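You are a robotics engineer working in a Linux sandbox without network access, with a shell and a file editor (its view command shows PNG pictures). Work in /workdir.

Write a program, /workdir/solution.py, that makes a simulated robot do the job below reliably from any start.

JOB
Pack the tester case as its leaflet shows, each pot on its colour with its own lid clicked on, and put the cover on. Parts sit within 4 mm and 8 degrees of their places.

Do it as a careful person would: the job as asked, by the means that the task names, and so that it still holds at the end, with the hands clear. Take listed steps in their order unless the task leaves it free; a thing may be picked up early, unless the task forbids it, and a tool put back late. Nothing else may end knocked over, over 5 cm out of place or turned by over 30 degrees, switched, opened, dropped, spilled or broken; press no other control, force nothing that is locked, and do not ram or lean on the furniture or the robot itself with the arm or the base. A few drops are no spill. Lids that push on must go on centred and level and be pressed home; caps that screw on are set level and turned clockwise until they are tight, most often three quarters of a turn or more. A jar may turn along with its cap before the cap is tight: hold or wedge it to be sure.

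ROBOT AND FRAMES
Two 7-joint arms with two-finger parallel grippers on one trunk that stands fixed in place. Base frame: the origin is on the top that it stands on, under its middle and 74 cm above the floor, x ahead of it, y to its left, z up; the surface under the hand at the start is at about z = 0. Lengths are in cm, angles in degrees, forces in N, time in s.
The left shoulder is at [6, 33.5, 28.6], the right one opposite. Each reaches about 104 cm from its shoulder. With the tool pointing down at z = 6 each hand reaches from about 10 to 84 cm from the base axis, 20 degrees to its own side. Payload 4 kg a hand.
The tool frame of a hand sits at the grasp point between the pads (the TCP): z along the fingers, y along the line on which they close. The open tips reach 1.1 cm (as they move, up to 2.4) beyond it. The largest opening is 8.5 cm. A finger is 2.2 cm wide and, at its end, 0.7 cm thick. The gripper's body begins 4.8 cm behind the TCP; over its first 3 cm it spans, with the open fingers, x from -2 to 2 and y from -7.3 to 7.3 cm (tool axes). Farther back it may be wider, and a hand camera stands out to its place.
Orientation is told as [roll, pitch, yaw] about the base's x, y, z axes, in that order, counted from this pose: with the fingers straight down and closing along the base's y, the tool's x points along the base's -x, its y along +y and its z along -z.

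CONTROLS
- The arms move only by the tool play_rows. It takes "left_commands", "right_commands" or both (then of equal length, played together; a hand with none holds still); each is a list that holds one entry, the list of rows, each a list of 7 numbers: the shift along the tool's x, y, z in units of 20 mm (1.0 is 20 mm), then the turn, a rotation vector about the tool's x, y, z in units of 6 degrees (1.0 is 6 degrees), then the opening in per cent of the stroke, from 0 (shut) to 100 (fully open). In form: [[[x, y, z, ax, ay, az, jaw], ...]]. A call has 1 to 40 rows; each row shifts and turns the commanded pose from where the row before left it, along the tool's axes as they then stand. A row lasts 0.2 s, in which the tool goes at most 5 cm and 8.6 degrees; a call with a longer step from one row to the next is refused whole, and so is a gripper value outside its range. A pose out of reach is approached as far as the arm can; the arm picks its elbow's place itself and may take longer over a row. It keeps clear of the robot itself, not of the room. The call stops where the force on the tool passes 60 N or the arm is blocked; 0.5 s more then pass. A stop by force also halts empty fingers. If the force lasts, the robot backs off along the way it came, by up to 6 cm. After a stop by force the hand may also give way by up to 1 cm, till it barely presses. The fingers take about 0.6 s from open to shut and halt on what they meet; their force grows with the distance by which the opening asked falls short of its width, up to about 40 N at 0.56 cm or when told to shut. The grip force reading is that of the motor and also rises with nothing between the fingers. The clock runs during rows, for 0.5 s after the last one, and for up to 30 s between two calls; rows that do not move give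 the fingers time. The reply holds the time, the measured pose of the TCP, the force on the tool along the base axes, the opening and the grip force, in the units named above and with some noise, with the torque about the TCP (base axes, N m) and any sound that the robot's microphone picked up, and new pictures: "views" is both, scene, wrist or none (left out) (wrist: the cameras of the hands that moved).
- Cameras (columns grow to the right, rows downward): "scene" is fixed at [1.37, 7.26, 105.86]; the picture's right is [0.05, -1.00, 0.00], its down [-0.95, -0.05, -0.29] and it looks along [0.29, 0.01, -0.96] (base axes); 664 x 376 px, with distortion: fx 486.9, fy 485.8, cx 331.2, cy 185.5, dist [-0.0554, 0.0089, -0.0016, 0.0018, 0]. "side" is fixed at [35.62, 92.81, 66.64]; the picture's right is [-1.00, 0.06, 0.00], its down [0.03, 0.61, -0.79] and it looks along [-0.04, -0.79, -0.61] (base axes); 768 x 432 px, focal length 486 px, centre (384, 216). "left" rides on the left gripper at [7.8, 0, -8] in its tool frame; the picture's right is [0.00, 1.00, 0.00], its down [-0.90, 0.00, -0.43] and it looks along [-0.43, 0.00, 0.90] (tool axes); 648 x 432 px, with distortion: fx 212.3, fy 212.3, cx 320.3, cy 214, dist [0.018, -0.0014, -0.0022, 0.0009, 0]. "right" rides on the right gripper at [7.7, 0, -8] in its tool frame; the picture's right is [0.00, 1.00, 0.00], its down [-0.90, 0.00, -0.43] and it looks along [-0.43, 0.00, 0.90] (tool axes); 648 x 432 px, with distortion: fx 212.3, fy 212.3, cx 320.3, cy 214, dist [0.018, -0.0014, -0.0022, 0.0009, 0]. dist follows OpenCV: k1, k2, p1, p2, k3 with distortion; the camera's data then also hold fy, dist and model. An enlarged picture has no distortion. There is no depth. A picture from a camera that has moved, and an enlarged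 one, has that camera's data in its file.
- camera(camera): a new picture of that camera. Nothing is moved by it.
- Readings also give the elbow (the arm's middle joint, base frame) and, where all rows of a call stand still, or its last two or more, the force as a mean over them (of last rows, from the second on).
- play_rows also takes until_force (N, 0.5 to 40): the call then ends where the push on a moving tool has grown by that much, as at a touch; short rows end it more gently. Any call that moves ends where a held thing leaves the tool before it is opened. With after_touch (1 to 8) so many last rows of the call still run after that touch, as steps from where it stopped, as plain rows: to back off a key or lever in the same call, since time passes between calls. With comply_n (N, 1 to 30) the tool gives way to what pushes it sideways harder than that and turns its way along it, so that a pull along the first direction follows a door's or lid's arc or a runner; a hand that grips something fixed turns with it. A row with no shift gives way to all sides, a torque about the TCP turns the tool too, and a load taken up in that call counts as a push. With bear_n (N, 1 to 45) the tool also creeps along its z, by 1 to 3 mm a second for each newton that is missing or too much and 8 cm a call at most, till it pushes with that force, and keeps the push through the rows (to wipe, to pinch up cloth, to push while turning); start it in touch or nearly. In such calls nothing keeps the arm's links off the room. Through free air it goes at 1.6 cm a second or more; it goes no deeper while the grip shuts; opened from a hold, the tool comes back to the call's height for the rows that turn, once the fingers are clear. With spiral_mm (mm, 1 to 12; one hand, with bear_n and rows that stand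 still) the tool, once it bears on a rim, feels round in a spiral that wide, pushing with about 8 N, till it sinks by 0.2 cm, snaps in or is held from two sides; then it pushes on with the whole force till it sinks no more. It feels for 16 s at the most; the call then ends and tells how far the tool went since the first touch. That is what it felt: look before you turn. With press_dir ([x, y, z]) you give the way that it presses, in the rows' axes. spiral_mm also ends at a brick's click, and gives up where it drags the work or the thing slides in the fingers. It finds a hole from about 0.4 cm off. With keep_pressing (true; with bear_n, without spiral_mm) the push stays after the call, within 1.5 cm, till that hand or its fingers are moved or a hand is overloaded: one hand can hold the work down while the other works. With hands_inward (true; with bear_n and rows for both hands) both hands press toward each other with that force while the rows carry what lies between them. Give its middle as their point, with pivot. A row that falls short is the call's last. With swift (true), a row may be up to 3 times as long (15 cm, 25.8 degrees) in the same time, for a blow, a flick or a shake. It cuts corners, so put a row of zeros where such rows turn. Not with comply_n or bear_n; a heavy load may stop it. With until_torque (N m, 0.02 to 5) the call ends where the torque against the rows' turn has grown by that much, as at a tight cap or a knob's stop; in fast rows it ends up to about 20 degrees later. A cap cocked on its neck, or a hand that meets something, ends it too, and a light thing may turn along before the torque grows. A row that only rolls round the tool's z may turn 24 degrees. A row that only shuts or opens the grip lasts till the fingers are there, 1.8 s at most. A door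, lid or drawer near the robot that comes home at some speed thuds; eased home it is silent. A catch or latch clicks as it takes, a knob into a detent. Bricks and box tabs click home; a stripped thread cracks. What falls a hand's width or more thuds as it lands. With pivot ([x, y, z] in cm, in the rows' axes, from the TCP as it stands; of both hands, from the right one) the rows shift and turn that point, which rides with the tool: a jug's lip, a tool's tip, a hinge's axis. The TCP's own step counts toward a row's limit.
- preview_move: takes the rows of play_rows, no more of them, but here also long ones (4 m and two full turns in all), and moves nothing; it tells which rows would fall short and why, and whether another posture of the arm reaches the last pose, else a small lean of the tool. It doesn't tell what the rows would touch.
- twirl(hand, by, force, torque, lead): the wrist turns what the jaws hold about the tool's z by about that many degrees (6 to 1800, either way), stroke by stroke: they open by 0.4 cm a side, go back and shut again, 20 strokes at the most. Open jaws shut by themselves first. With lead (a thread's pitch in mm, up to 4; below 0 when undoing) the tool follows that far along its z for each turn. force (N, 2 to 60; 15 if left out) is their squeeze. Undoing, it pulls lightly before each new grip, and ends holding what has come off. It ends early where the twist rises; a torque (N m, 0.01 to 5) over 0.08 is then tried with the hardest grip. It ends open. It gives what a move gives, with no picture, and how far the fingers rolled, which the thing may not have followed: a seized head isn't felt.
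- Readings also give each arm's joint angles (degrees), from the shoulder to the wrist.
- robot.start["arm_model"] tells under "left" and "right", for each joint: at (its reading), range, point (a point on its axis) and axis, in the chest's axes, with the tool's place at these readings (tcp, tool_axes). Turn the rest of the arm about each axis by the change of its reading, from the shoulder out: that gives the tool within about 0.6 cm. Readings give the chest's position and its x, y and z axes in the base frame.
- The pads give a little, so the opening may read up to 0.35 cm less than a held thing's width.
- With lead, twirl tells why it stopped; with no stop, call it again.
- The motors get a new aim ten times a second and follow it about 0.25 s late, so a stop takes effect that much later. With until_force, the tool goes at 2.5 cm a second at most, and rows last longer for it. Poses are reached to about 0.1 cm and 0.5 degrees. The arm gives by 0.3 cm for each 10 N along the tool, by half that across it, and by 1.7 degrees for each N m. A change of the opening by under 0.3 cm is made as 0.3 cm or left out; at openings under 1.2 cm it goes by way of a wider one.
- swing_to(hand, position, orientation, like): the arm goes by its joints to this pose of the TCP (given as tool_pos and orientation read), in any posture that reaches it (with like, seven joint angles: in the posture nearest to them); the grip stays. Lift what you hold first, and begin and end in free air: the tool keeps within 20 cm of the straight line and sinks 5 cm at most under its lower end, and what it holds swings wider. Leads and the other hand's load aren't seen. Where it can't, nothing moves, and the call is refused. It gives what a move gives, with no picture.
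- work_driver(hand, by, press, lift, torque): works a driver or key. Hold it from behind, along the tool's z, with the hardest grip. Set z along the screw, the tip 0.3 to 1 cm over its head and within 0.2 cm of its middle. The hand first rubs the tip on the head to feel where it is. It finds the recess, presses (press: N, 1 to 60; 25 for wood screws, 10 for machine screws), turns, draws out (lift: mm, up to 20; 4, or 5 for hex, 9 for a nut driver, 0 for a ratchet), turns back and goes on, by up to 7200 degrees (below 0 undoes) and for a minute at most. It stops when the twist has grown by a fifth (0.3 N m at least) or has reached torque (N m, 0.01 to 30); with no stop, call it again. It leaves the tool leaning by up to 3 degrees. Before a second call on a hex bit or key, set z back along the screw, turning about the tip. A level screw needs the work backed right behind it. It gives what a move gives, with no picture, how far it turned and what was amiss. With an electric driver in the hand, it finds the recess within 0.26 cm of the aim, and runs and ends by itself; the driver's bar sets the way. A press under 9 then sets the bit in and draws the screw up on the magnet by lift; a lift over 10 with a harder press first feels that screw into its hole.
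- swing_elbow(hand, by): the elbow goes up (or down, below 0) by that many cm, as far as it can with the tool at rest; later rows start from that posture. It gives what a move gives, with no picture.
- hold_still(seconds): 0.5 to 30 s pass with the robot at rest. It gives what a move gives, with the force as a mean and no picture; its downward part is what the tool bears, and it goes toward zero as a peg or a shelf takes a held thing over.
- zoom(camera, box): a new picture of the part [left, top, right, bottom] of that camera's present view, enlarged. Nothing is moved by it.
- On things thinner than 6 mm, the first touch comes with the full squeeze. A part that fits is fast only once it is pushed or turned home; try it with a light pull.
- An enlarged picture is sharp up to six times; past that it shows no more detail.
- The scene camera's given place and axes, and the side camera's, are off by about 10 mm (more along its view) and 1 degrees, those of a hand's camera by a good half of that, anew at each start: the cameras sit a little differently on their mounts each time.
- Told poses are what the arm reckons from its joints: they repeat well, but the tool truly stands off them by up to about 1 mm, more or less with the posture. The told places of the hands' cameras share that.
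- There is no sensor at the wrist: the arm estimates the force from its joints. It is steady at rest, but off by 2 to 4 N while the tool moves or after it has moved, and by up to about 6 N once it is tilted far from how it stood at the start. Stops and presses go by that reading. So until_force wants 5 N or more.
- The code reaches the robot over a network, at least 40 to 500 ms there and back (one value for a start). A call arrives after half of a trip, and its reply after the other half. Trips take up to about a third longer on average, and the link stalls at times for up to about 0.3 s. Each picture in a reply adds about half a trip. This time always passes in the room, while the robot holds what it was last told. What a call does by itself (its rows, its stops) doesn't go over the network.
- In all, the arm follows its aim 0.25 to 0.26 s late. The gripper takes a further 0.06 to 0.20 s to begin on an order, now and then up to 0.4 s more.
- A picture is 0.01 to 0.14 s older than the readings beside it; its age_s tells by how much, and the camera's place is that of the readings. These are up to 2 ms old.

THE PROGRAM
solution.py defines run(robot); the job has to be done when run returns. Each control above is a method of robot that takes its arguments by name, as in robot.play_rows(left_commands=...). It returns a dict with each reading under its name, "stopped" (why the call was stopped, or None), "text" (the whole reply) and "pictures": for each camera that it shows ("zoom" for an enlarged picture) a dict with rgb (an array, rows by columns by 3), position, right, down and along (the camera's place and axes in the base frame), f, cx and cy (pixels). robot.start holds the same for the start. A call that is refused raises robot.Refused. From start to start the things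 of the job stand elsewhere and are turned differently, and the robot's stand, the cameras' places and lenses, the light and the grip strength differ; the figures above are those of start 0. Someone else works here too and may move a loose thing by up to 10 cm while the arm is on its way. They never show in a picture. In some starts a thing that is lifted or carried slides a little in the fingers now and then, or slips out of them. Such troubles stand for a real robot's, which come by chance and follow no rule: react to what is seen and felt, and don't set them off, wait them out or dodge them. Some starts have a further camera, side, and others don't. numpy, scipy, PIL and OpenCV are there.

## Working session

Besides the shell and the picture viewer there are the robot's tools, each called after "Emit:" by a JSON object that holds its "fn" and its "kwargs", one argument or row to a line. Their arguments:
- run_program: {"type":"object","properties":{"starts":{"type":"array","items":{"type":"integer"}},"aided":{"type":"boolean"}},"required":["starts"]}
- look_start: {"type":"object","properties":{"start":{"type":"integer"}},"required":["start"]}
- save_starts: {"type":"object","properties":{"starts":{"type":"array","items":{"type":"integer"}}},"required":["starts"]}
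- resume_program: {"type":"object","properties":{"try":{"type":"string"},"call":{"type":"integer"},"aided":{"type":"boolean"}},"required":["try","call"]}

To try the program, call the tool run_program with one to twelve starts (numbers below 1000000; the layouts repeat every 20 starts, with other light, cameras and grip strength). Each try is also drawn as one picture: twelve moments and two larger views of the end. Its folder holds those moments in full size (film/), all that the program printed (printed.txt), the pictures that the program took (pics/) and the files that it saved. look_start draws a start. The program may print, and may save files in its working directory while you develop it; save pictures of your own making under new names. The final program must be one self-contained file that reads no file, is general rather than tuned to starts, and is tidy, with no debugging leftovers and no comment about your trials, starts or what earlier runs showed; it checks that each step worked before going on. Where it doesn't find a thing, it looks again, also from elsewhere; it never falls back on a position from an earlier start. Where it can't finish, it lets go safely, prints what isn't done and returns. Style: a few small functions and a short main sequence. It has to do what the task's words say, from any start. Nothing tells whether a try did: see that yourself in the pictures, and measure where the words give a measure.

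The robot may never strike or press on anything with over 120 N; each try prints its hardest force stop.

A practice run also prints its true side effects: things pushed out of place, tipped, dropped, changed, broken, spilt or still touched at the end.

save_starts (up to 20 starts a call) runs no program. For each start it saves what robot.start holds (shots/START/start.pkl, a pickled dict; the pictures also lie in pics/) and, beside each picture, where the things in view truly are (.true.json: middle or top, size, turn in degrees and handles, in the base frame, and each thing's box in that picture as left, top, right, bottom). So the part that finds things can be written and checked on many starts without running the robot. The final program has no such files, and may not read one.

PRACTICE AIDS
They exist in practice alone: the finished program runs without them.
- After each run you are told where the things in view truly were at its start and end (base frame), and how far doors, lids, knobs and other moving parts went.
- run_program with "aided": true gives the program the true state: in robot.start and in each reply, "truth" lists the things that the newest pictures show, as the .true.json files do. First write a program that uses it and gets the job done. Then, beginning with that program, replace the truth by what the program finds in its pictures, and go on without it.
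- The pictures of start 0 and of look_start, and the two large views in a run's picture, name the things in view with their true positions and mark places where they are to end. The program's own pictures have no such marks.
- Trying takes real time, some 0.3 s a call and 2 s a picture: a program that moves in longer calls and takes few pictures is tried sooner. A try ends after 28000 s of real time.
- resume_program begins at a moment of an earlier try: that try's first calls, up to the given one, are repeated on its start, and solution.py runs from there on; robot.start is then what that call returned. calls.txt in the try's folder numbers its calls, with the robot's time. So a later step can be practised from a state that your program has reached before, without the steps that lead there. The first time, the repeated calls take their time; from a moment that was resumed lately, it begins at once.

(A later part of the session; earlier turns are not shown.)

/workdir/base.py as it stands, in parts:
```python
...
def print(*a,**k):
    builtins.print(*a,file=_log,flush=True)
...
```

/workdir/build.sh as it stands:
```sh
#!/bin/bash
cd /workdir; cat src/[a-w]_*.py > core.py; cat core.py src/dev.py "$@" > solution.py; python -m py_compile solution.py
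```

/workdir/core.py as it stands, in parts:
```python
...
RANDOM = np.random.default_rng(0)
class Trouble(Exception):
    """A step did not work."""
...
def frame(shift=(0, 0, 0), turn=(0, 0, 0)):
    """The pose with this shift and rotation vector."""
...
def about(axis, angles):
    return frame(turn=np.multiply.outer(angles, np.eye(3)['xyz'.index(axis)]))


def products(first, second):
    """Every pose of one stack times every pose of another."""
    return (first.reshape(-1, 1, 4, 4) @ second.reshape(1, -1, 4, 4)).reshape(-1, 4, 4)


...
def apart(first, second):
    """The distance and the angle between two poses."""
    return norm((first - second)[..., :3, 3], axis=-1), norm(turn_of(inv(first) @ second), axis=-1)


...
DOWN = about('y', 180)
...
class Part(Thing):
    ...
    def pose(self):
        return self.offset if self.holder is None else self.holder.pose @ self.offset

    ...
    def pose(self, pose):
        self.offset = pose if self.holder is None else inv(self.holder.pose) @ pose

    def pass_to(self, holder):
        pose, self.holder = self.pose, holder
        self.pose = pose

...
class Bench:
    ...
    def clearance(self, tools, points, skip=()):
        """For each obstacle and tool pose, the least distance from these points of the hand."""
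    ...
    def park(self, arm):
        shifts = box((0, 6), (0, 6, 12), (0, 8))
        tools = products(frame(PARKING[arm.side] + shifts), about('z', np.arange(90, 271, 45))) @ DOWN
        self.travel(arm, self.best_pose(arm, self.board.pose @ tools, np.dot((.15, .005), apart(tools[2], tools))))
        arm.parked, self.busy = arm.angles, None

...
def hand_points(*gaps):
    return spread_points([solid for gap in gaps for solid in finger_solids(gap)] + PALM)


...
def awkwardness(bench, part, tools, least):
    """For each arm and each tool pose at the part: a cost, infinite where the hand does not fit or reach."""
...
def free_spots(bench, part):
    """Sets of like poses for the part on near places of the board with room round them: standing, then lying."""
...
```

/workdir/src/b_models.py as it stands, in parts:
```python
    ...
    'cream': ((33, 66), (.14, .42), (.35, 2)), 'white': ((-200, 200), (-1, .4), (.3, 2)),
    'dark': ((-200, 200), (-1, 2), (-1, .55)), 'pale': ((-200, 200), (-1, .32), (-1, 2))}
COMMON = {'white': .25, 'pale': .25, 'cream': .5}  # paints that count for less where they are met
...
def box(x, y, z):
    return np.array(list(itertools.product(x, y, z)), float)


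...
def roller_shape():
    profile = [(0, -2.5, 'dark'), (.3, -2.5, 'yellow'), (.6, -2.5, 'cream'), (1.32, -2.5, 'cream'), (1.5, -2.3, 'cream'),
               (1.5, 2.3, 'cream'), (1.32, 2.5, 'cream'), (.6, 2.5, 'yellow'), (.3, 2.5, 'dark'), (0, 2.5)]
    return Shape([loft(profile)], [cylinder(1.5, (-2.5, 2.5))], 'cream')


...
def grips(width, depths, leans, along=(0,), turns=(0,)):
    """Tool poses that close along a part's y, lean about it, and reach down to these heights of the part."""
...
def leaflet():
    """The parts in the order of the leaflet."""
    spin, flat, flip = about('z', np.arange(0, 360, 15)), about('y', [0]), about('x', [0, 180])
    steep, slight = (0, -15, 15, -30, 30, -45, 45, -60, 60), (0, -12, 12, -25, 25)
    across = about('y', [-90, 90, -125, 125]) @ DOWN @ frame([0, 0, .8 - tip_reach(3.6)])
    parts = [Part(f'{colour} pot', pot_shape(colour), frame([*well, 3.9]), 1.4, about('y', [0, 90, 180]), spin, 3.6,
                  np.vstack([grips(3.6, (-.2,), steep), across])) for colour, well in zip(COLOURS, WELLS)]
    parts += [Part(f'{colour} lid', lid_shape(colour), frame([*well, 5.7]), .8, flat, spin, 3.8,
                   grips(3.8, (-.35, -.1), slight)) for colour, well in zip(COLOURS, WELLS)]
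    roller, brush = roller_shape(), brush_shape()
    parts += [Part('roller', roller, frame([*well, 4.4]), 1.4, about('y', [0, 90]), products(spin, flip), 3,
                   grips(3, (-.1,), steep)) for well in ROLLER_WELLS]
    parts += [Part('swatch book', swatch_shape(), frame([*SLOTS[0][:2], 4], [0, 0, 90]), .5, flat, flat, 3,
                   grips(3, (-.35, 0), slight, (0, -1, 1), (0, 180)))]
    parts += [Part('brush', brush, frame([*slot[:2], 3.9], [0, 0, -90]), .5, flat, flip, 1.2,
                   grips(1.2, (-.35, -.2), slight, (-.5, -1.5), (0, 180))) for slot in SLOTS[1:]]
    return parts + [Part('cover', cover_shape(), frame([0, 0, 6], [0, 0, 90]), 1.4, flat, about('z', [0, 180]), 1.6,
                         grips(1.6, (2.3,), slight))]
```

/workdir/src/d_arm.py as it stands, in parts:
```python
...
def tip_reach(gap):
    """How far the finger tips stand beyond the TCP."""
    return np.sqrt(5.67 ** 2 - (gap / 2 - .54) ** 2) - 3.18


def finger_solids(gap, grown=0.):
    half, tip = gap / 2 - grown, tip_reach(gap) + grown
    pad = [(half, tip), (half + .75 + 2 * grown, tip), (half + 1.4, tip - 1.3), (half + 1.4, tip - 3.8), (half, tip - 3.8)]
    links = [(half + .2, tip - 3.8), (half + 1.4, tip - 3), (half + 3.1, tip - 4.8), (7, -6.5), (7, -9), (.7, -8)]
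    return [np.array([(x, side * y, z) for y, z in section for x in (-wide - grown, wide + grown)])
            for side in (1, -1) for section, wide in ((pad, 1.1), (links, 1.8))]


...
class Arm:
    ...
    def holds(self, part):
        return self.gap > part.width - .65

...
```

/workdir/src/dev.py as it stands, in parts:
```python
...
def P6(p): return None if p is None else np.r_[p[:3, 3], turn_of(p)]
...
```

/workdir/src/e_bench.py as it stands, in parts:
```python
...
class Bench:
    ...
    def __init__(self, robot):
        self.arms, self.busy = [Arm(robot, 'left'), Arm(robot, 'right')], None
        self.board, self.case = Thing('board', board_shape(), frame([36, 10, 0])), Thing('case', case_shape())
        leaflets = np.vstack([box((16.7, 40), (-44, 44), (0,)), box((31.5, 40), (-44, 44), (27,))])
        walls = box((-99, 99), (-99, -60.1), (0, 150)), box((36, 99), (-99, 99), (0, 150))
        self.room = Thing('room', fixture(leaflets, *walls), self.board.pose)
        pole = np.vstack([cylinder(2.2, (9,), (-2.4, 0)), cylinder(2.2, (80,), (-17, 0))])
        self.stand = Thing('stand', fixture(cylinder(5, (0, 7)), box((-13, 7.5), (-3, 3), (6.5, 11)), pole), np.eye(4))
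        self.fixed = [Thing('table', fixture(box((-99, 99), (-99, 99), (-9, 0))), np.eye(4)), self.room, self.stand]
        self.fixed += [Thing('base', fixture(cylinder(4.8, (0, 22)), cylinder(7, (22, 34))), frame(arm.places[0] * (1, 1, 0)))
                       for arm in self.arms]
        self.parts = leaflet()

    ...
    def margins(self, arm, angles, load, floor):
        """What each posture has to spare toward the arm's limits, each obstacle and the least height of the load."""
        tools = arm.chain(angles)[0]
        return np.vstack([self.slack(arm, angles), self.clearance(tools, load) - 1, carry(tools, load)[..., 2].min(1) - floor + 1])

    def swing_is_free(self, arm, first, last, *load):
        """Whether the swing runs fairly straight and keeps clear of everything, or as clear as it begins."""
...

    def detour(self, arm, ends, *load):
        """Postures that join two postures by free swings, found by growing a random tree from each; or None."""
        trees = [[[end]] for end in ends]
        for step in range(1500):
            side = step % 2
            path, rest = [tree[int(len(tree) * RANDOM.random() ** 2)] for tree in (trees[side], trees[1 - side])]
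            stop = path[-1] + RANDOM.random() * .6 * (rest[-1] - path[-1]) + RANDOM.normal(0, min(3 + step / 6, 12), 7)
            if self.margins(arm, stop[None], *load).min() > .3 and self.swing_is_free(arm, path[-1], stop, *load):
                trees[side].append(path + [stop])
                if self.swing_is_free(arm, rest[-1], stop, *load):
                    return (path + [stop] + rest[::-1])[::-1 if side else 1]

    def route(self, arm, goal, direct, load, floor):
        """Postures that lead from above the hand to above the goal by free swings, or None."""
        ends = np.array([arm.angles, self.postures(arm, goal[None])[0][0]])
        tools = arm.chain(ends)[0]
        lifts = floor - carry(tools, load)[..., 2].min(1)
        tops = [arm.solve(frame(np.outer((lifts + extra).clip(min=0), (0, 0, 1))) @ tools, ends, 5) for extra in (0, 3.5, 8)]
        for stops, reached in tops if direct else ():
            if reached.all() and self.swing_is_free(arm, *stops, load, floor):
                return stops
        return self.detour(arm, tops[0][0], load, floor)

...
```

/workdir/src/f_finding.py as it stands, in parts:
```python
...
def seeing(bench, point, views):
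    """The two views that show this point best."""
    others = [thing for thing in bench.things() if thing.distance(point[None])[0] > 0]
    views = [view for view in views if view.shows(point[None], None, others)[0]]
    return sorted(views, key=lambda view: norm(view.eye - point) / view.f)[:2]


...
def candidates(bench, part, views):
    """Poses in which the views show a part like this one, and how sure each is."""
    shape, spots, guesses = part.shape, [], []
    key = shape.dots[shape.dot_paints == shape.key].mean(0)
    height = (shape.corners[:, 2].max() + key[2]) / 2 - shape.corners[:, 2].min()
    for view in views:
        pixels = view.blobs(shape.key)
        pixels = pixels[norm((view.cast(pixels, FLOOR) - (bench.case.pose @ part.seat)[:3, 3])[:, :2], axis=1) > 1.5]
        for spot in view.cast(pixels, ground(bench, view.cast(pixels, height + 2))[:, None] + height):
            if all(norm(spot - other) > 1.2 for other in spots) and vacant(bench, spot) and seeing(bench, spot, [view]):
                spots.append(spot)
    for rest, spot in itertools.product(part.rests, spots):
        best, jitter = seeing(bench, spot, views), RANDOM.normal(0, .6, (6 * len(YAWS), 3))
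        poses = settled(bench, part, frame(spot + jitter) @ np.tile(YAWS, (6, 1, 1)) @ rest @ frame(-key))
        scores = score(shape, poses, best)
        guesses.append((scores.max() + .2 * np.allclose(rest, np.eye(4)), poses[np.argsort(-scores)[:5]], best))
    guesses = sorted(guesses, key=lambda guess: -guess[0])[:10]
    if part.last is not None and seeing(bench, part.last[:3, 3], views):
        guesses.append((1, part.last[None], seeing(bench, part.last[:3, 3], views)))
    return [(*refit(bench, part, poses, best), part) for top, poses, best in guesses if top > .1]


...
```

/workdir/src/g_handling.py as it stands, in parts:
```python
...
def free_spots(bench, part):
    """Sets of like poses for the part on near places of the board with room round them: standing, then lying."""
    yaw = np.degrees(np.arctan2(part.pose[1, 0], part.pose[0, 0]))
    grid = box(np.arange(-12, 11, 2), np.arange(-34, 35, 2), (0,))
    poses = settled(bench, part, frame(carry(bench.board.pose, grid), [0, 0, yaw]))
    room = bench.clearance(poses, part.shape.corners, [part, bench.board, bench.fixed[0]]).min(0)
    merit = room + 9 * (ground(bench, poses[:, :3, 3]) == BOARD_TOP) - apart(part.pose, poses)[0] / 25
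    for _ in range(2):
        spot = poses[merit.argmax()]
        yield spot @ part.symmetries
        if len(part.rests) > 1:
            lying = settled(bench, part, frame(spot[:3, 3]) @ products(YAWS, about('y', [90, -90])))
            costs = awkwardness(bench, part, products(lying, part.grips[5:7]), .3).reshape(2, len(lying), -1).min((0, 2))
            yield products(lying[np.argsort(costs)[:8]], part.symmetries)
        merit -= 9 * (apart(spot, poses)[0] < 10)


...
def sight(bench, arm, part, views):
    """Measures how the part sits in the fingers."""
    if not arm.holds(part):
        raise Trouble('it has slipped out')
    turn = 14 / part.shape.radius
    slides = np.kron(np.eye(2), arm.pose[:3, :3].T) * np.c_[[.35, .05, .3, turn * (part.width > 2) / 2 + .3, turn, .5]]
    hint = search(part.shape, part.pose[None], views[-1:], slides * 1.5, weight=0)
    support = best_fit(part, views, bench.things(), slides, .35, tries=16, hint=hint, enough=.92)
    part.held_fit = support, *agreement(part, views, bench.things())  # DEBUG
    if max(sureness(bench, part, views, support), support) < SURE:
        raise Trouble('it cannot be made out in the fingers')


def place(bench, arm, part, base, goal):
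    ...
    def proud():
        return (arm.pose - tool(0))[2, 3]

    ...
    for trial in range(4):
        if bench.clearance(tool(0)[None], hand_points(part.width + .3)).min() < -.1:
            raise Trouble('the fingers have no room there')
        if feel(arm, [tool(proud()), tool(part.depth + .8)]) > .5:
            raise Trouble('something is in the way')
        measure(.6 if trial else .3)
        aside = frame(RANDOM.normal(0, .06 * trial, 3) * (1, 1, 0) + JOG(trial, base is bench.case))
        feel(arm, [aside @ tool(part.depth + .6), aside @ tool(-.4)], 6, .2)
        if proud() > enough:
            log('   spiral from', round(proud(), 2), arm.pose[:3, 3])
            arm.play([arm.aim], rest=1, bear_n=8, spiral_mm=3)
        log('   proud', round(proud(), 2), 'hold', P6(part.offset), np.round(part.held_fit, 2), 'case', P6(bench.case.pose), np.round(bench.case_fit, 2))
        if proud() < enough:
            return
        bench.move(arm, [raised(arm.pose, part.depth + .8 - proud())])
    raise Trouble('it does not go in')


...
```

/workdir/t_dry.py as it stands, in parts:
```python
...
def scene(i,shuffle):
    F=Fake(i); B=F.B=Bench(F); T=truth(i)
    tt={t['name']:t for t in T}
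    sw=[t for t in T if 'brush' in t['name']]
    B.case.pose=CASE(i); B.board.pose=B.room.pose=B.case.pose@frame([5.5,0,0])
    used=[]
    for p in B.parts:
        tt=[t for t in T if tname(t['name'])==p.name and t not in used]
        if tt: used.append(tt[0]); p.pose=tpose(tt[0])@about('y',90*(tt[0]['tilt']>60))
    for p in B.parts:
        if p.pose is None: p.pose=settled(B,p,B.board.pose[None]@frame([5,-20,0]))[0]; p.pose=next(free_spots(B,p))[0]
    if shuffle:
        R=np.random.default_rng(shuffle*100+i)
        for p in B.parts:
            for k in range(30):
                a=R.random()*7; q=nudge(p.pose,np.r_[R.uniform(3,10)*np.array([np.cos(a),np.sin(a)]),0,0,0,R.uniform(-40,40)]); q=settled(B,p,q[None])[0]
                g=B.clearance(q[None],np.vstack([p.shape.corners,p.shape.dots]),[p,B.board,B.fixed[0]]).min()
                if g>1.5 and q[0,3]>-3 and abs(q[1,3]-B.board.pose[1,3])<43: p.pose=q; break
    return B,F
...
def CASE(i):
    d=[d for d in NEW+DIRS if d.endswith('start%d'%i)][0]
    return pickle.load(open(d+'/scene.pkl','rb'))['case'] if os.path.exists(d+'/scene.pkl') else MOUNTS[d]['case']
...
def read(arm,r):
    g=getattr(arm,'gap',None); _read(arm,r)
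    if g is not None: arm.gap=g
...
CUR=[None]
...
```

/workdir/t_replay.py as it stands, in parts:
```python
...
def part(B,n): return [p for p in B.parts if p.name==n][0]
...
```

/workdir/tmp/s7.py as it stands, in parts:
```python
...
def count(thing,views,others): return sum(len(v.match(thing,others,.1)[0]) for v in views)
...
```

```bash
cd /workdir && python - <<'E'
def sub(f,a,b):
    s=open(f).read(); assert s.count(a)==1,(f,a,s.count(a)); open(f,'w').write(s.replace(a,b))
b='src/b_models.py'
sub(b,"""    'dark': ((-200, 200), (-1, 2), (-1, .55)), 'pale': ((-200, 200), (-1, .32), (-1, 2))}""","""    'dark': ((-200, 200), (-1, 2), (-1, .55)), 'pale': ((-200, 200), (-1, .32), (-1, 2)),
    'gold': ((37, 66), (.32, 2), (.2, 2))}""")
sub(b,"(.3, -2.5, 'yellow')","(.3, -2.5, 'gold')")
sub(b,"(.6, 2.5, 'yellow')","(.6, 2.5, 'gold')")
e='src/e_bench.py'
sub(e,"box((16.7, 40), (-44, 44), (0,)), box((31.5, 40), (-44, 44), (27,))","box((17.5, 40), (-44, 44), (0,)), box((32.5, 40), (-44, 44), (27,))")
sub('src/d_arm.py',"(half + 3.1, tip - 4.8), (7, -6.5), (7, -9), (.7, -8)]","(half + 3.1, tip - 4.8), (knuckle, -6.5), (knuckle, -9), (.7, -8)]")
sub('src/d_arm.py',"    half, tip = gap / 2 - grown, tip_reach(gap) + grown\n","    half, tip, knuckle = gap / 2 - grown, tip_reach(gap) + grown, min(6.4 + gap / 7, 7.3)\n")
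s=open(e).read()
a=s.index('    def detour'); b=s.index('    def route(self')
s=s[:a]+'''    def detour(self, arm, ends, *load):
        """Postures that join two postures by free swings, found by growing a random tree from each; or None."""
        trees = [[[end]] for end in ends]
        for step in range(800):
            side = step % 2
            path, rest = [tree[int(len(tree) * RANDOM.random() ** 2)] for tree in (trees[side], trees[1 - side])]
            stops = path[-1] + np.outer(np.linspace(.6, 0, 24), rest[-1] - path[-1]) + RANDOM.normal(0, min(4 + step / 2, 12), (24, 7))
            for stop in stops[self.margins(arm, stops, *load).min(0) > .3][:4]:
                if self.swing_is_free(arm, path[-1], stop, *load):
                    trees[side].append(path + [stop])
                    if self.swing_is_free(arm, rest[-1], stop, *load):
                        return self.shortened(arm, (path + [stop] + rest[::-1])[::-1 if side else 1], *load)
                    break

    def shortened(self, arm, stops, *load):
        for first, last in sorted(itertools.combinations(range(len(stops)), 2), key=lambda pair: pair[0] - pair[1]):
            if last > first + 1 and self.swing_is_free(arm, stops[first], stops[last], *load):
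                return self.shortened(arm, stops[:first + 1] + stops[last:], *load)
        return stops

'''+s[b:]
open(e,'w').write(s)
sub('t_dry.py',"B.case.pose=CASE(i);","B.case.pose=frame((np.round((CASE(i)[:3,3]-(1.65,.35,0))/5)*5+(1.65,.35,0))*(1,1,0));")
E
./build.sh; ls -d runs/01[1-7]_*; (timeout 570 python t_dry.py 0 18 18 18 0 1 2 3 4 5 7 8 > tmp/d1.txt 2>&1 &  timeout 570 python t_survey.py 017_start23 017_start27 017_start39 017_start35 016_start24 016_start26 > tmp/d2.txt 2>&1; wait); cat tmp/d1.txt tmp/d2.txt
```

```text
runs/011_start0
runs/011_start3
runs/012_start0
runs/012_start19
runs/012_start3
runs/012_start7
runs/013_start20
runs/013_start21
runs/013_start22
runs/013_start25
runs/014_start20
runs/015_start20
runs/016_start24
runs/016_start26
runs/016_start31
runs/016_start32
runs/017_start23
runs/017_start27
runs/017_start35
runs/017_start38
runs/017_start39
runs/017_start46
18 38s swings 64 red pot:r3/0s orange p:r4/1s orange p:r4/1s green po:l3/0s
18 45s swings 64 red pot:r3/0s orange p:r3/1s orange p:r5/3s green po:l3/0s
18 42s swings 64 red pot:r3/0s orange p:r4/1s orange p:r4/2s green po:l3/0s
0 42s swings 60 yellow p:l3/0s yellow p:l4/1s red lid:l3/0s
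1 38s swings 58 red pot:l3/0s red pot:l3/1s
2 40s swings 59 red pot:r3/0s
3 41s swings 56
4 45s swings 66 red pot:l3/0s red pot:l3/0s purple p:l3/0s ASIDE(purple pot,True) purple p:l4/0s
5 41s swings 63 red pot:r3/0s green po:l3/0s ASIDE(swatch book,True)
7 42s swings 58 yellow p:l4/0s
8 43s swings 60 purple p:l3/0s ASIDE(swatch book,False) ASIDE(cover,True)
017_start23 t 3 104 case [31.63 10.31  0.07] ['green pot e0.19 tilt 1/0 sure 1.07', 'brush e0.57 tilt 7/0 sure 1.39', 'cover e0.26 tilt 2/0 sure 1.38', 'orange lid e0.09 tilt 14/24 sure 1.77', 'yellow lid e0.09 tilt 0/0 sure 0.92'] []
017_start27 t 2 101 case [31.63 15.43  0.07] ['swatch book e0.29 tilt 1/0 sure 1.79', 'cover e0.42 tilt 3/0 sure 1.48'] []
017_start39 t 2 99 case [31.68 15.34 -0.02] ['orange pot e0.08 tilt 0/0 sure 1.04', 'red lid e0.31 tilt 20/21 sure 1.90'] []
017_start35 t 2 121 case [31.68 -4.71  0.06] [] []
016_start24 t 2 81 case [31.65 15.44  0.03] [] []
```

```bash
cd /workdir && grep -hE "left the tool|slipped" runs/01[1-7]*/log.txt | grep -v TROUBLE | cut -c1-140; python - <<'E'
def sub(f,a,b):
    s=open(f).read(); assert s.count(a)==1,(f,a,s.count(a)); open(f,'w').write(s.replace(a,b))
g='src/g_handling.py'
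sub(g,"""        if proud() > enough:
""","""        if not arm.holds(part):
            raise Trouble('it has slipped out')
        if proud() > enough:
""")
f='src/f_finding.py'
sub(f,"""    if part.last is not None and seeing(bench, part.last[:3, 3], views):
        guesses.append((1, part.last[None], seeing(bench, part.last[:3, 3], views)))
""","""    for pose in () if part.last is None else (part.last, bench.case.pose @ part.seat):
        if apart(pose, part.last)[0] < 6 and seeing(bench, pose[:3, 3], views):
            guesses.append((1, pose[None], seeing(bench, pose[:3, 3], views)))
""")
E
./build.sh; (timeout 570 python t_dry.py 0 9 10 11 12 13 14 15 16 17 19 6 > tmp/d1.txt 2>&1 &  timeout 570 python t_dry.py 1 0 1 2 3 4 5 6 7 8 9  > tmp/d2.txt 2>&1; wait); cat tmp/d1.txt tmp/d2.txt | cut -c1-400
```

```text
  [341] 698.8 play_ l n=3  [43.06, 40.26, 10.93] [0.2, -0.3, 87.0] F [-0.9, -0.1, -1.2] gap 0.0 stopped in row 3 (left hand): the held thing
  [237] 593.4 play_ r n=3  [42.69, -35.0, 10.7] [0.1, 0.1, -52.7] F [1.3, -0.7, 0.7] gap 0.72 stopped in row 3 (right hand): the held thing 
9 54s swings 62 orange p:l3/0s purple p:l3/0s
10 51s swings 56
11 49s swings 64 red pot:r3/0s red pot:r4/0s orange p:l3/0s cover:l4/1s
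12 55s swings 61 yellow p:l3/1s yellow p:l3/1s ASIDE(brush,True)
13 57s swings 56
14 60s swings 58 red pot:l3/0s purple p:l3/0s
15 60s swings 60 orange p:l3/0s
16 56s swings 62 red pot:l3/0s red pot:r3/0s green po:l4/0s
17 46s swings 60 yellow p:r3/0s green po:l3/0s
19 57s swings 60 red pot:r4/1s yellow p:r4/0s
0 54s swings 56
1 54s swings 58 yellow p:l3/0s yellow p:l3/1s
2 61s swings 75 purple p:l3/0s ASIDE(swatch book,False) ASIDE(cover,True) ASIDE(brush,False) ASIDE(cover,True) ASIDE(brush,False) ASIDE(cover,True) ASIDE(brush,False) ASIDE(cover,True) ASIDE(brush,False) ASIDE(cover,True) ASIDE(brush,False) ASIDE(cover,True) ASIDE(brush,False) ASIDE(cover,True) ASIDE(brush,False) ASIDE(cover,True) NOTDONE brush [31.59 31.63  1.51]
3 57s swings 56
4 63s swings 59 ASIDE(purple pot,True)
5 59s swings 60 red pot:r3/0s green po:l3/0s
6 64s swings 62 orange p:l3/0s ASIDE(swatch book,False) ASIDE(cover,True)
yellow pot: the left hand has no free way
7 118s swings 58 yellow p:lFAIL/57s yellow p:r4/1s
```

```bash
cd /workdir && cat > tmp/p2.py <<'E'
import sys; sys.path.insert(0,'/workdir')
from t_dry import *
B,F=scene(2,1); CUR[0]=B.parts[0]
print(B.case.pose[:3,3],B.board.pose[:3,3])
for a in B.arms[::-1]: B.busy=a; B.park(a)
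for p in B.parts[:14]: p.pose=B.case.pose@p.seat; p.pass_to(B.case)
print(P6(B.parts[-1].pose),P6(next(free_spots(B,B.parts[-1]))[0]))
for p in B.parts[14:17]:
    goals=B.case.pose@p.seat@p.symmetries
    picks, places = products(p.pose @ p.symmetries, p.grips), products(goals, p.grips)
    ta,pu=awkwardness(B,p,picks,.08).reshape(2,-1,len(p.grips)),awkwardness(B,p,places,.05).reshape(2,-1,len(p.grips))
    print(p.name,P6(p.pose),ta.min(),pu.min())
    g=B.clearance(picks,hand_points(p.width,p.width+.5),[p]); k=g.min(0).argmax(); print(k,g[:,k])
E
python tmp/p2.py; grep -h -B3 -A3 "did not close\|no longer there" runs/01[1-7]*/log.txt | grep -E "found|play_.*gap 0|lost" | cut -c1-150; grep -hE "found .* moved ([2-9]|1[0-9])\." runs/01[3-7]*/log.txt | cut -c1-130
```

```text
[26.65 10.35  0.  ] [32.15 10.35  0.  ]
[ 27.43  48.71   5.     0.     0.   176.26] [ 26.15  44.35   5.     0.     0.   176.26]
swatch book [43.2  45.47  1.6   0.    0.   78.4 ] inf 4.628655019263553
53 [ 1.6  0.7  2.3  3.   3.   3.   4.   4.   4.   4.   4.   4.   4.   4.   4.   4.   4.   4.   4.   4.   4.   4.   4.  -0.3]
brush [ 31.59  31.63   1.51   0.     0.   168.51] 1.9106102702007992 3.189256391087863
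24 [1.31 0.41 3.   3.   3.   3.   4.   4.   4.   4.   4.   4.   4.   4.   4.   4.   4.   4.   4.   4.   4.   4.   4.   1.5 ]
brush [ 42.87  20.01   1.51   0.     0.   -72.23] 1.6089105557001055 2.5368969481177417
20 [1.31 0.41 3.   3.   3.   3.   2.81 2.66 4.   4.   4.   4.   4.   2.32 4.   4.   4.   4.   4.   4.   4.   4.   4.   3.7 ]
  [145] 287.4 play_ r n=1  [48.58, -17.07, 5.06] [-0.1, 0.2, 83.1] F [0.2, -1.9, 0.9] gap 0.0  
  [146] 288.4 play_ r n=1  [48.58, -17.07, 5.06] [-0.1, 0.2, 83.1] F [0.2, -1.8, 0.9] gap 0.61  
  [147] 289.8 play_ r n=4  [48.57, -17.09, 14.07] [-0.1, 0.2, 83.2] F [1.1, -1.6, -0.9] gap 0.61  
  [157] 310.3 play_ r n=1  [48.91, -16.91, 5.02] [-0.1, 0.1, 125.5] F [-0.4, -1.9, -0.2] gap 0.0  
  [158] 311.2 play_ r n=1  [48.9, -16.91, 5.02] [-0.1, 0.1, 125.5] F [-0.3, -1.9, -0.2] gap 0.61  
  [159] 312.6 play_ r n=4  [48.97, -16.95, 14.05] [-0.2, 0.1, 125.5] F [-0.3, -0.7, 0.0] gap 0.61  
  [169] 335.7 play_ r n=1  [48.49, -16.71, 4.99] [-0.1, -0.2, -107.1] F [0.5, -0.8, 0.4] gap 0.0  
  [170] 336.7 play_ r n=1  [48.49, -16.71, 4.99] [-0.1, -0.2, -107.1] F [0.5, -0.8, 0.4] gap 0.61  
  [171] 338.0 play_ r n=4  [48.47, -16.75, 14.08] [-0.1, -0.2, -107.1] F [-0.6, -2.8, -0.2] gap 0.61  
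  [181] 358.8 play_ r n=1  [48.96, -16.92, 5.06] [0.1, 0.3, 121.6] F [0.7, -1.3, -0.5] gap 0.0  
  [182] 359.7 play_ r n=1  [48.96, -16.92, 5.06] [0.1, 0.3, 121.6] F [0.7, -1.3, -0.5] gap 0.61  
  [183] 361.1 play_ r n=4  [48.89, -16.96, 14.05] [0.1, 0.3, 121.7] F [0.5, -0.7, 0.6] gap 0.61  
  [193] 379.6 play_ r n=1  [48.92, -16.94, 5.01] [-0.2, 0.0, 128.3] F [0.8, -1.7, 1.4] gap 0.0  
  [194] 380.6 play_ r n=1  [48.92, -16.93, 5.01] [-0.2, 0.0, 128.3] F [0.8, -1.7, 1.4] gap 0.61  
  [195] 381.9 play_ r n=4  [48.96, -16.91, 14.03] [-0.2, 0.0, 128.3] F [-0.8, -0.4, 0.1] gap 0.61  
  [205] 399.6 play_ r n=1  [48.89, -16.86, 5.08] [-0.2, -0.1, 138.8] F [0.4, -2.1, 0.8] gap 0.0  
  [206] 400.8 play_ r n=1  [48.89, -16.86, 5.08] [-0.2, -0.1, 138.8] F [0.4, -2.1, 0.8] gap 0.61  
  [207] 402.1 play_ r n=4  [48.96, -16.84, 14.13] [0.0, -0.1, 139.0] F [1.6, -0.6, -0.2] gap 0.61  
  [217] 419.3 play_ r n=1  [48.7, -16.49, 5.05] [0.0, 0.0, -142.6] F [-0.3, -1.8, 1.7] gap 0.0  
  [218] 420.2 play_ r n=1  [48.7, -16.49, 5.05] [0.0, 0.0, -142.6] F [-0.3, -1.8, 1.7] gap 0.61  
  [219] 421.6 play_ r n=4  [48.7, -16.52, 14.08] [0.0, 0.1, -142.6] F [0.4, -2.1, 0.3] gap 0.61  
  [229] 444.3 play_ r n=1  [48.57, -16.73, 4.98] [0.0, 0.0, -93.9] F [-0.5, -2.5, 1.0] gap 0.0  
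  [230] 445.3 play_ r n=1  [48.57, -16.72, 4.98] [0.0, 0.0, -93.9] F [-0.5, -2.5, 1.0] gap 0.61  
  [231] 446.7 play_ r n=4  [48.61, -16.76, 14.02] [0.0, 0.0, -93.9] F [0.7, -2.1, 1.1] gap 0.61  
  [338] 647.5 play_ l n=1  [24.06, 15.62, 7.06] [2.8, -13.9, 89.0] F [-0.2, -0.4, 5.8] gap 0.0  
  [339] 648.9 play_ l n=1  [24.06, 15.61, 7.1] [2.8, -13.9, 89.0] F [-0.4, -0.6, 0.8] gap 0.61  
  [340] 650.2 play_ l n=4  [24.18, 14.89, 15.84] [2.8, -13.9, 89.0] F [-1.7, 0.1, 0.0] gap 0.61  
  [241] 475.3 play_ l n=1  [41.3, 35.25, 4.21] [0.3, -12.0, 89.3] F [-0.6, -0.4, -0.3] gap 0.0  
  [242] 476.9 play_ l n=1  [41.36, 35.28, 4.2] [0.3, -12.0, 89.3] F [-0.9, -0.1, -0.1] gap 0.59  
  [243] 478.4 play_ l n=4  [41.32, 34.65, 13.13] [-0.1, -11.9, 89.4] F [-0.1, -0.7, -2.0] gap 0.59  
  [133] 309.1 play_ l n=1  [48.2, 43.17, 5.01] [0.1, 0.2, 132.3] F [2.6, 0.0, 2.1] gap 0.0  
  [134] 310.3 play_ l n=1  [48.2, 43.17, 5.01] [0.1, 0.2, 132.3] F [2.6, -0.1, 2.2] gap 0.59  
  [135] 311.9 play_ l n=4  [48.2, 43.15, 14.06] [0.1, 0.2, 132.4] F [2.2, 2.0, 1.7] gap 0.59  
  [229] 552.0 play_ r n=1  [42.59, -25.44, 3.83] [-0.4, -0.6, -135.2] F [0.2, 0.5, 1.4] gap 0.0  
  [230] 553.6 play_ r n=1  [42.59, -25.44, 3.83] [-0.4, -0.6, -135.2] F [0.2, 0.5, 1.4] gap 0.59  
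  [231] 555.1 play_ r n=4  [42.64, -25.4, 12.89] [-0.4, -0.6, -135.2] F [-1.6, 2.4, 1.2] gap 0.59  
  [199] 416.0 play_ r n=1  [46.71, -25.15, 3.72] [0.3, -0.6, 32.0] F [-1.2, -0.9, -0.5] gap 0.0  
  [200] 416.9 play_ r n=1  [46.71, -25.15, 3.72] [0.2, -0.6, 32.0] F [-1.2, -1.0, -0.5] gap 0.61  
  [201] 418.3 play_ r n=4  [46.68, -25.2, 12.78] [0.3, -0.7, 31.9] F [-0.6, -1.6, 1.6] gap 0.61  
  [418] 837.1 play_ l n=1  [47.19, 53.87, 4.78] [-0.2, -0.1, -94.0] F [1.6, 0.5, -1.3] gap 0.0  
  [419] 838.0 play_ l n=1  [47.19, 53.87, 4.78] [-0.2, -0.1, -94.0] F [1.5, 0.5, -1.4] gap 0.61  
  [420] 839.4 play_ l n=4  [47.17, 53.91, 13.77] [-0.1, 0.0, -94.0] F [1.3, -0.5, -1.0] gap 0.61  
  [431] 862.1 play_ l n=1  [47.22, 53.92, 4.72] [-1.1, 0.0, -94.3] F [2.6, 0.1, -0.5] gap 0.0  
  [432] 863.0 play_ l n=1  [47.21, 53.92, 4.73] [-1.2, 0.0, -94.3] F [2.0, 0.5, -0.7] gap 0.61  
  [433] 864.4 play_ l n=4  [47.22, 53.84, 13.69] [-1.1, 0.1, -94.3] F [1.7, 0.7, -1.5] gap 0.61  
  [282] 693.6 play_ r n=1  [51.73, -11.44, 4.5] [0.4, 2.6, 4.3] F [-0.5, -0.6, 3.8] gap 0.0  
  [283] 694.9 play_ r n=1  [51.75, -11.47, 4.53] [0.3, 2.9, 4.2] F [0.8, -0.5, 3.0] gap 0.37  
  [284] 696.4 play_ r n=4  [51.92, -11.5, 13.47] [0.3, 3.1, 4.3] F [0.2, 0.3, 0.8] gap 0.48  
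  [103] 285.7 play_ l n=1  [13.23, -11.11, 4.17] [0.0, 0.0, 92.1] F [-0.5, -0.3, 0.4] gap 0.0  
  [104] 287.2 play_ l n=1  [13.23, -11.11, 4.16] [0.0, 0.0, 92.1] F [-0.5, -0.3, 0.4] gap 0.61  
  [105] 289.0 play_ l n=4  [13.22, -11.11, 13.19] [0.0, 0.0, 92.0] F [0.3, 1.1, -1.5] gap 0.61  
   found blue pot 1.25 [35.54 -1.72  2.89] tilt 0.0 moved 9.49 TRUE-err [-0.06 -0.12 -0.01] tilt 0/0
   found orange lid 1.87 [ 44.29 -20.44   1.49] tilt 0.0 moved 5.30 TRUE-err [ 0.09 -0.04 -0.01] tilt 0/0
   found swatch book 1.8 [43.08 40.24  1.55] tilt 6.0 moved 6.91 TRUE-err [-0.22 -0.06 -0.05] tilt 6/0
   found orange lid 1.81 [ 48.01 -19.11   1.52] tilt 0.0 moved 6.13 TRUE-err [ 0.01 -0.01  0.02] tilt 0/0
   found orange lid 1.28 [38.11 13.29  4.91] tilt 5.0 moved 2.50 TRUE-err [-0.49  0.19 -0.89] tilt 5/0
   found green lid 1.85 [ 33.36 -37.07   1.55] tilt 0.0 moved 11.83 TRUE-err [0.06 0.03 0.05] tilt 0/0
   found orange pot 0.87 [  2.03 -22.76   1.99] tilt 0.0 moved 4.73 TRUE-err [ 4.63 -0.96 -0.01] tilt 0/0
   found orange pot 1.32 [ -2.64 -21.75   2.04] tilt 0.0 moved 4.78 TRUE-err [-0.04  0.05  0.04] tilt 0/0
   found orange pot 1.23 [ 10.43 -20.26   2.  ] tilt 0.0 moved 9.50 TRUE-err [-0.07  0.04  0.  ] tilt 0/0
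```

```bash
cd /workdir && python - <<'E'
def sub(f,a,b):
    s=open(f).read(); assert s.count(a)==1,(f,a,s.count(a)); open(f,'w').write(s.replace(a,b))
g='src/g_handling.py'
sub(g,"""    room = bench.clearance(poses, part.shape.corners, [part, bench.board, bench.fixed[0]]).min(0)
    merit = room + 9 *""","""    room = bench.clearance(poses, part.shape.corners * (1.2, 1.2, 1), [part, bench.board, bench.fixed[0]]).min(0)
    merit = 2 * room + 9 *""")
b='src/b_models.py'
sub(b,"""    across = about('y', [-90, 90, -125, 125]) @ DOWN @ frame([0, 0, .8 - tip_reach(3.6)])
""","""    across = about('y', [-90, 90, -125, 125]) @ DOWN @ frame([0, 0, .8 - tip_reach(3.3)])
""")
sub(b,"grips(3, (-.1,), steep)) for well","np.vstack([grips(3, (-.1,), steep), across[:2]])) for well")
E
./build.sh
(timeout 300 python t_dry.py 1 2 6 10 11 > tmp/d1.txt 2>&1 &  timeout 300 python t_dry.py 0 8 5 12 4  > tmp/d2.txt 2>&1; wait); cat tmp/d1.txt tmp/d2.txt | cut -c1-400
```

```text
2 56s swings 65 ASIDE(swatch book,False) cover:l4/0s ASIDE(cover,True) brush:r3/0s
6 58s swings 64 orange p:l3/0s purple p:l4/0s ASIDE(swatch book,False) ASIDE(cover,True)
10 54s swings 59 green po:l3/0s
cover: no grip gets at it
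cover: no grip gets at it
cover: no grip gets at it
cover: no grip gets at it
cover: no grip gets at it
cover: no grip gets at it
cover: no grip gets at it
11 59s swings 66 red pot:r3/0s green po:l3/0s ASIDE(swatch book,True) ASIDE(cover,False) ASIDE(cover,False) ASIDE(cover,False) ASIDE(cover,False) ASIDE(cover,False) ASIDE(cover,False) ASIDE(cover,False) NOTDONE cover [21.43 41.42  5.  ]
8 60s swings 60 purple p:l3/0s ASIDE(swatch book,False) ASIDE(cover,True)
5 58s swings 63 red pot:r3/0s green po:l3/0s ASIDE(swatch book,True)
12 57s swings 61 yellow p:l3/0s yellow p:l3/0s ASIDE(brush,True)
4 56s swings 62 red pot:l3/0s red pot:l3/0s ASIDE(purple pot,True) purple p:r3/0s
```

```bash
cd /workdir && sed -i 's/grips(1.6, (2.3,), slight))\]/grips(1.6, (2.3,), steep[:7]))]/' src/b_models.py && ./build.sh && timeout 300 python t_dry.py 1 11 | cut -c1-300
```

```text
11 28s swings 61 red pot:r3/0s green po:l3/0s ASIDE(swatch book,True)
```

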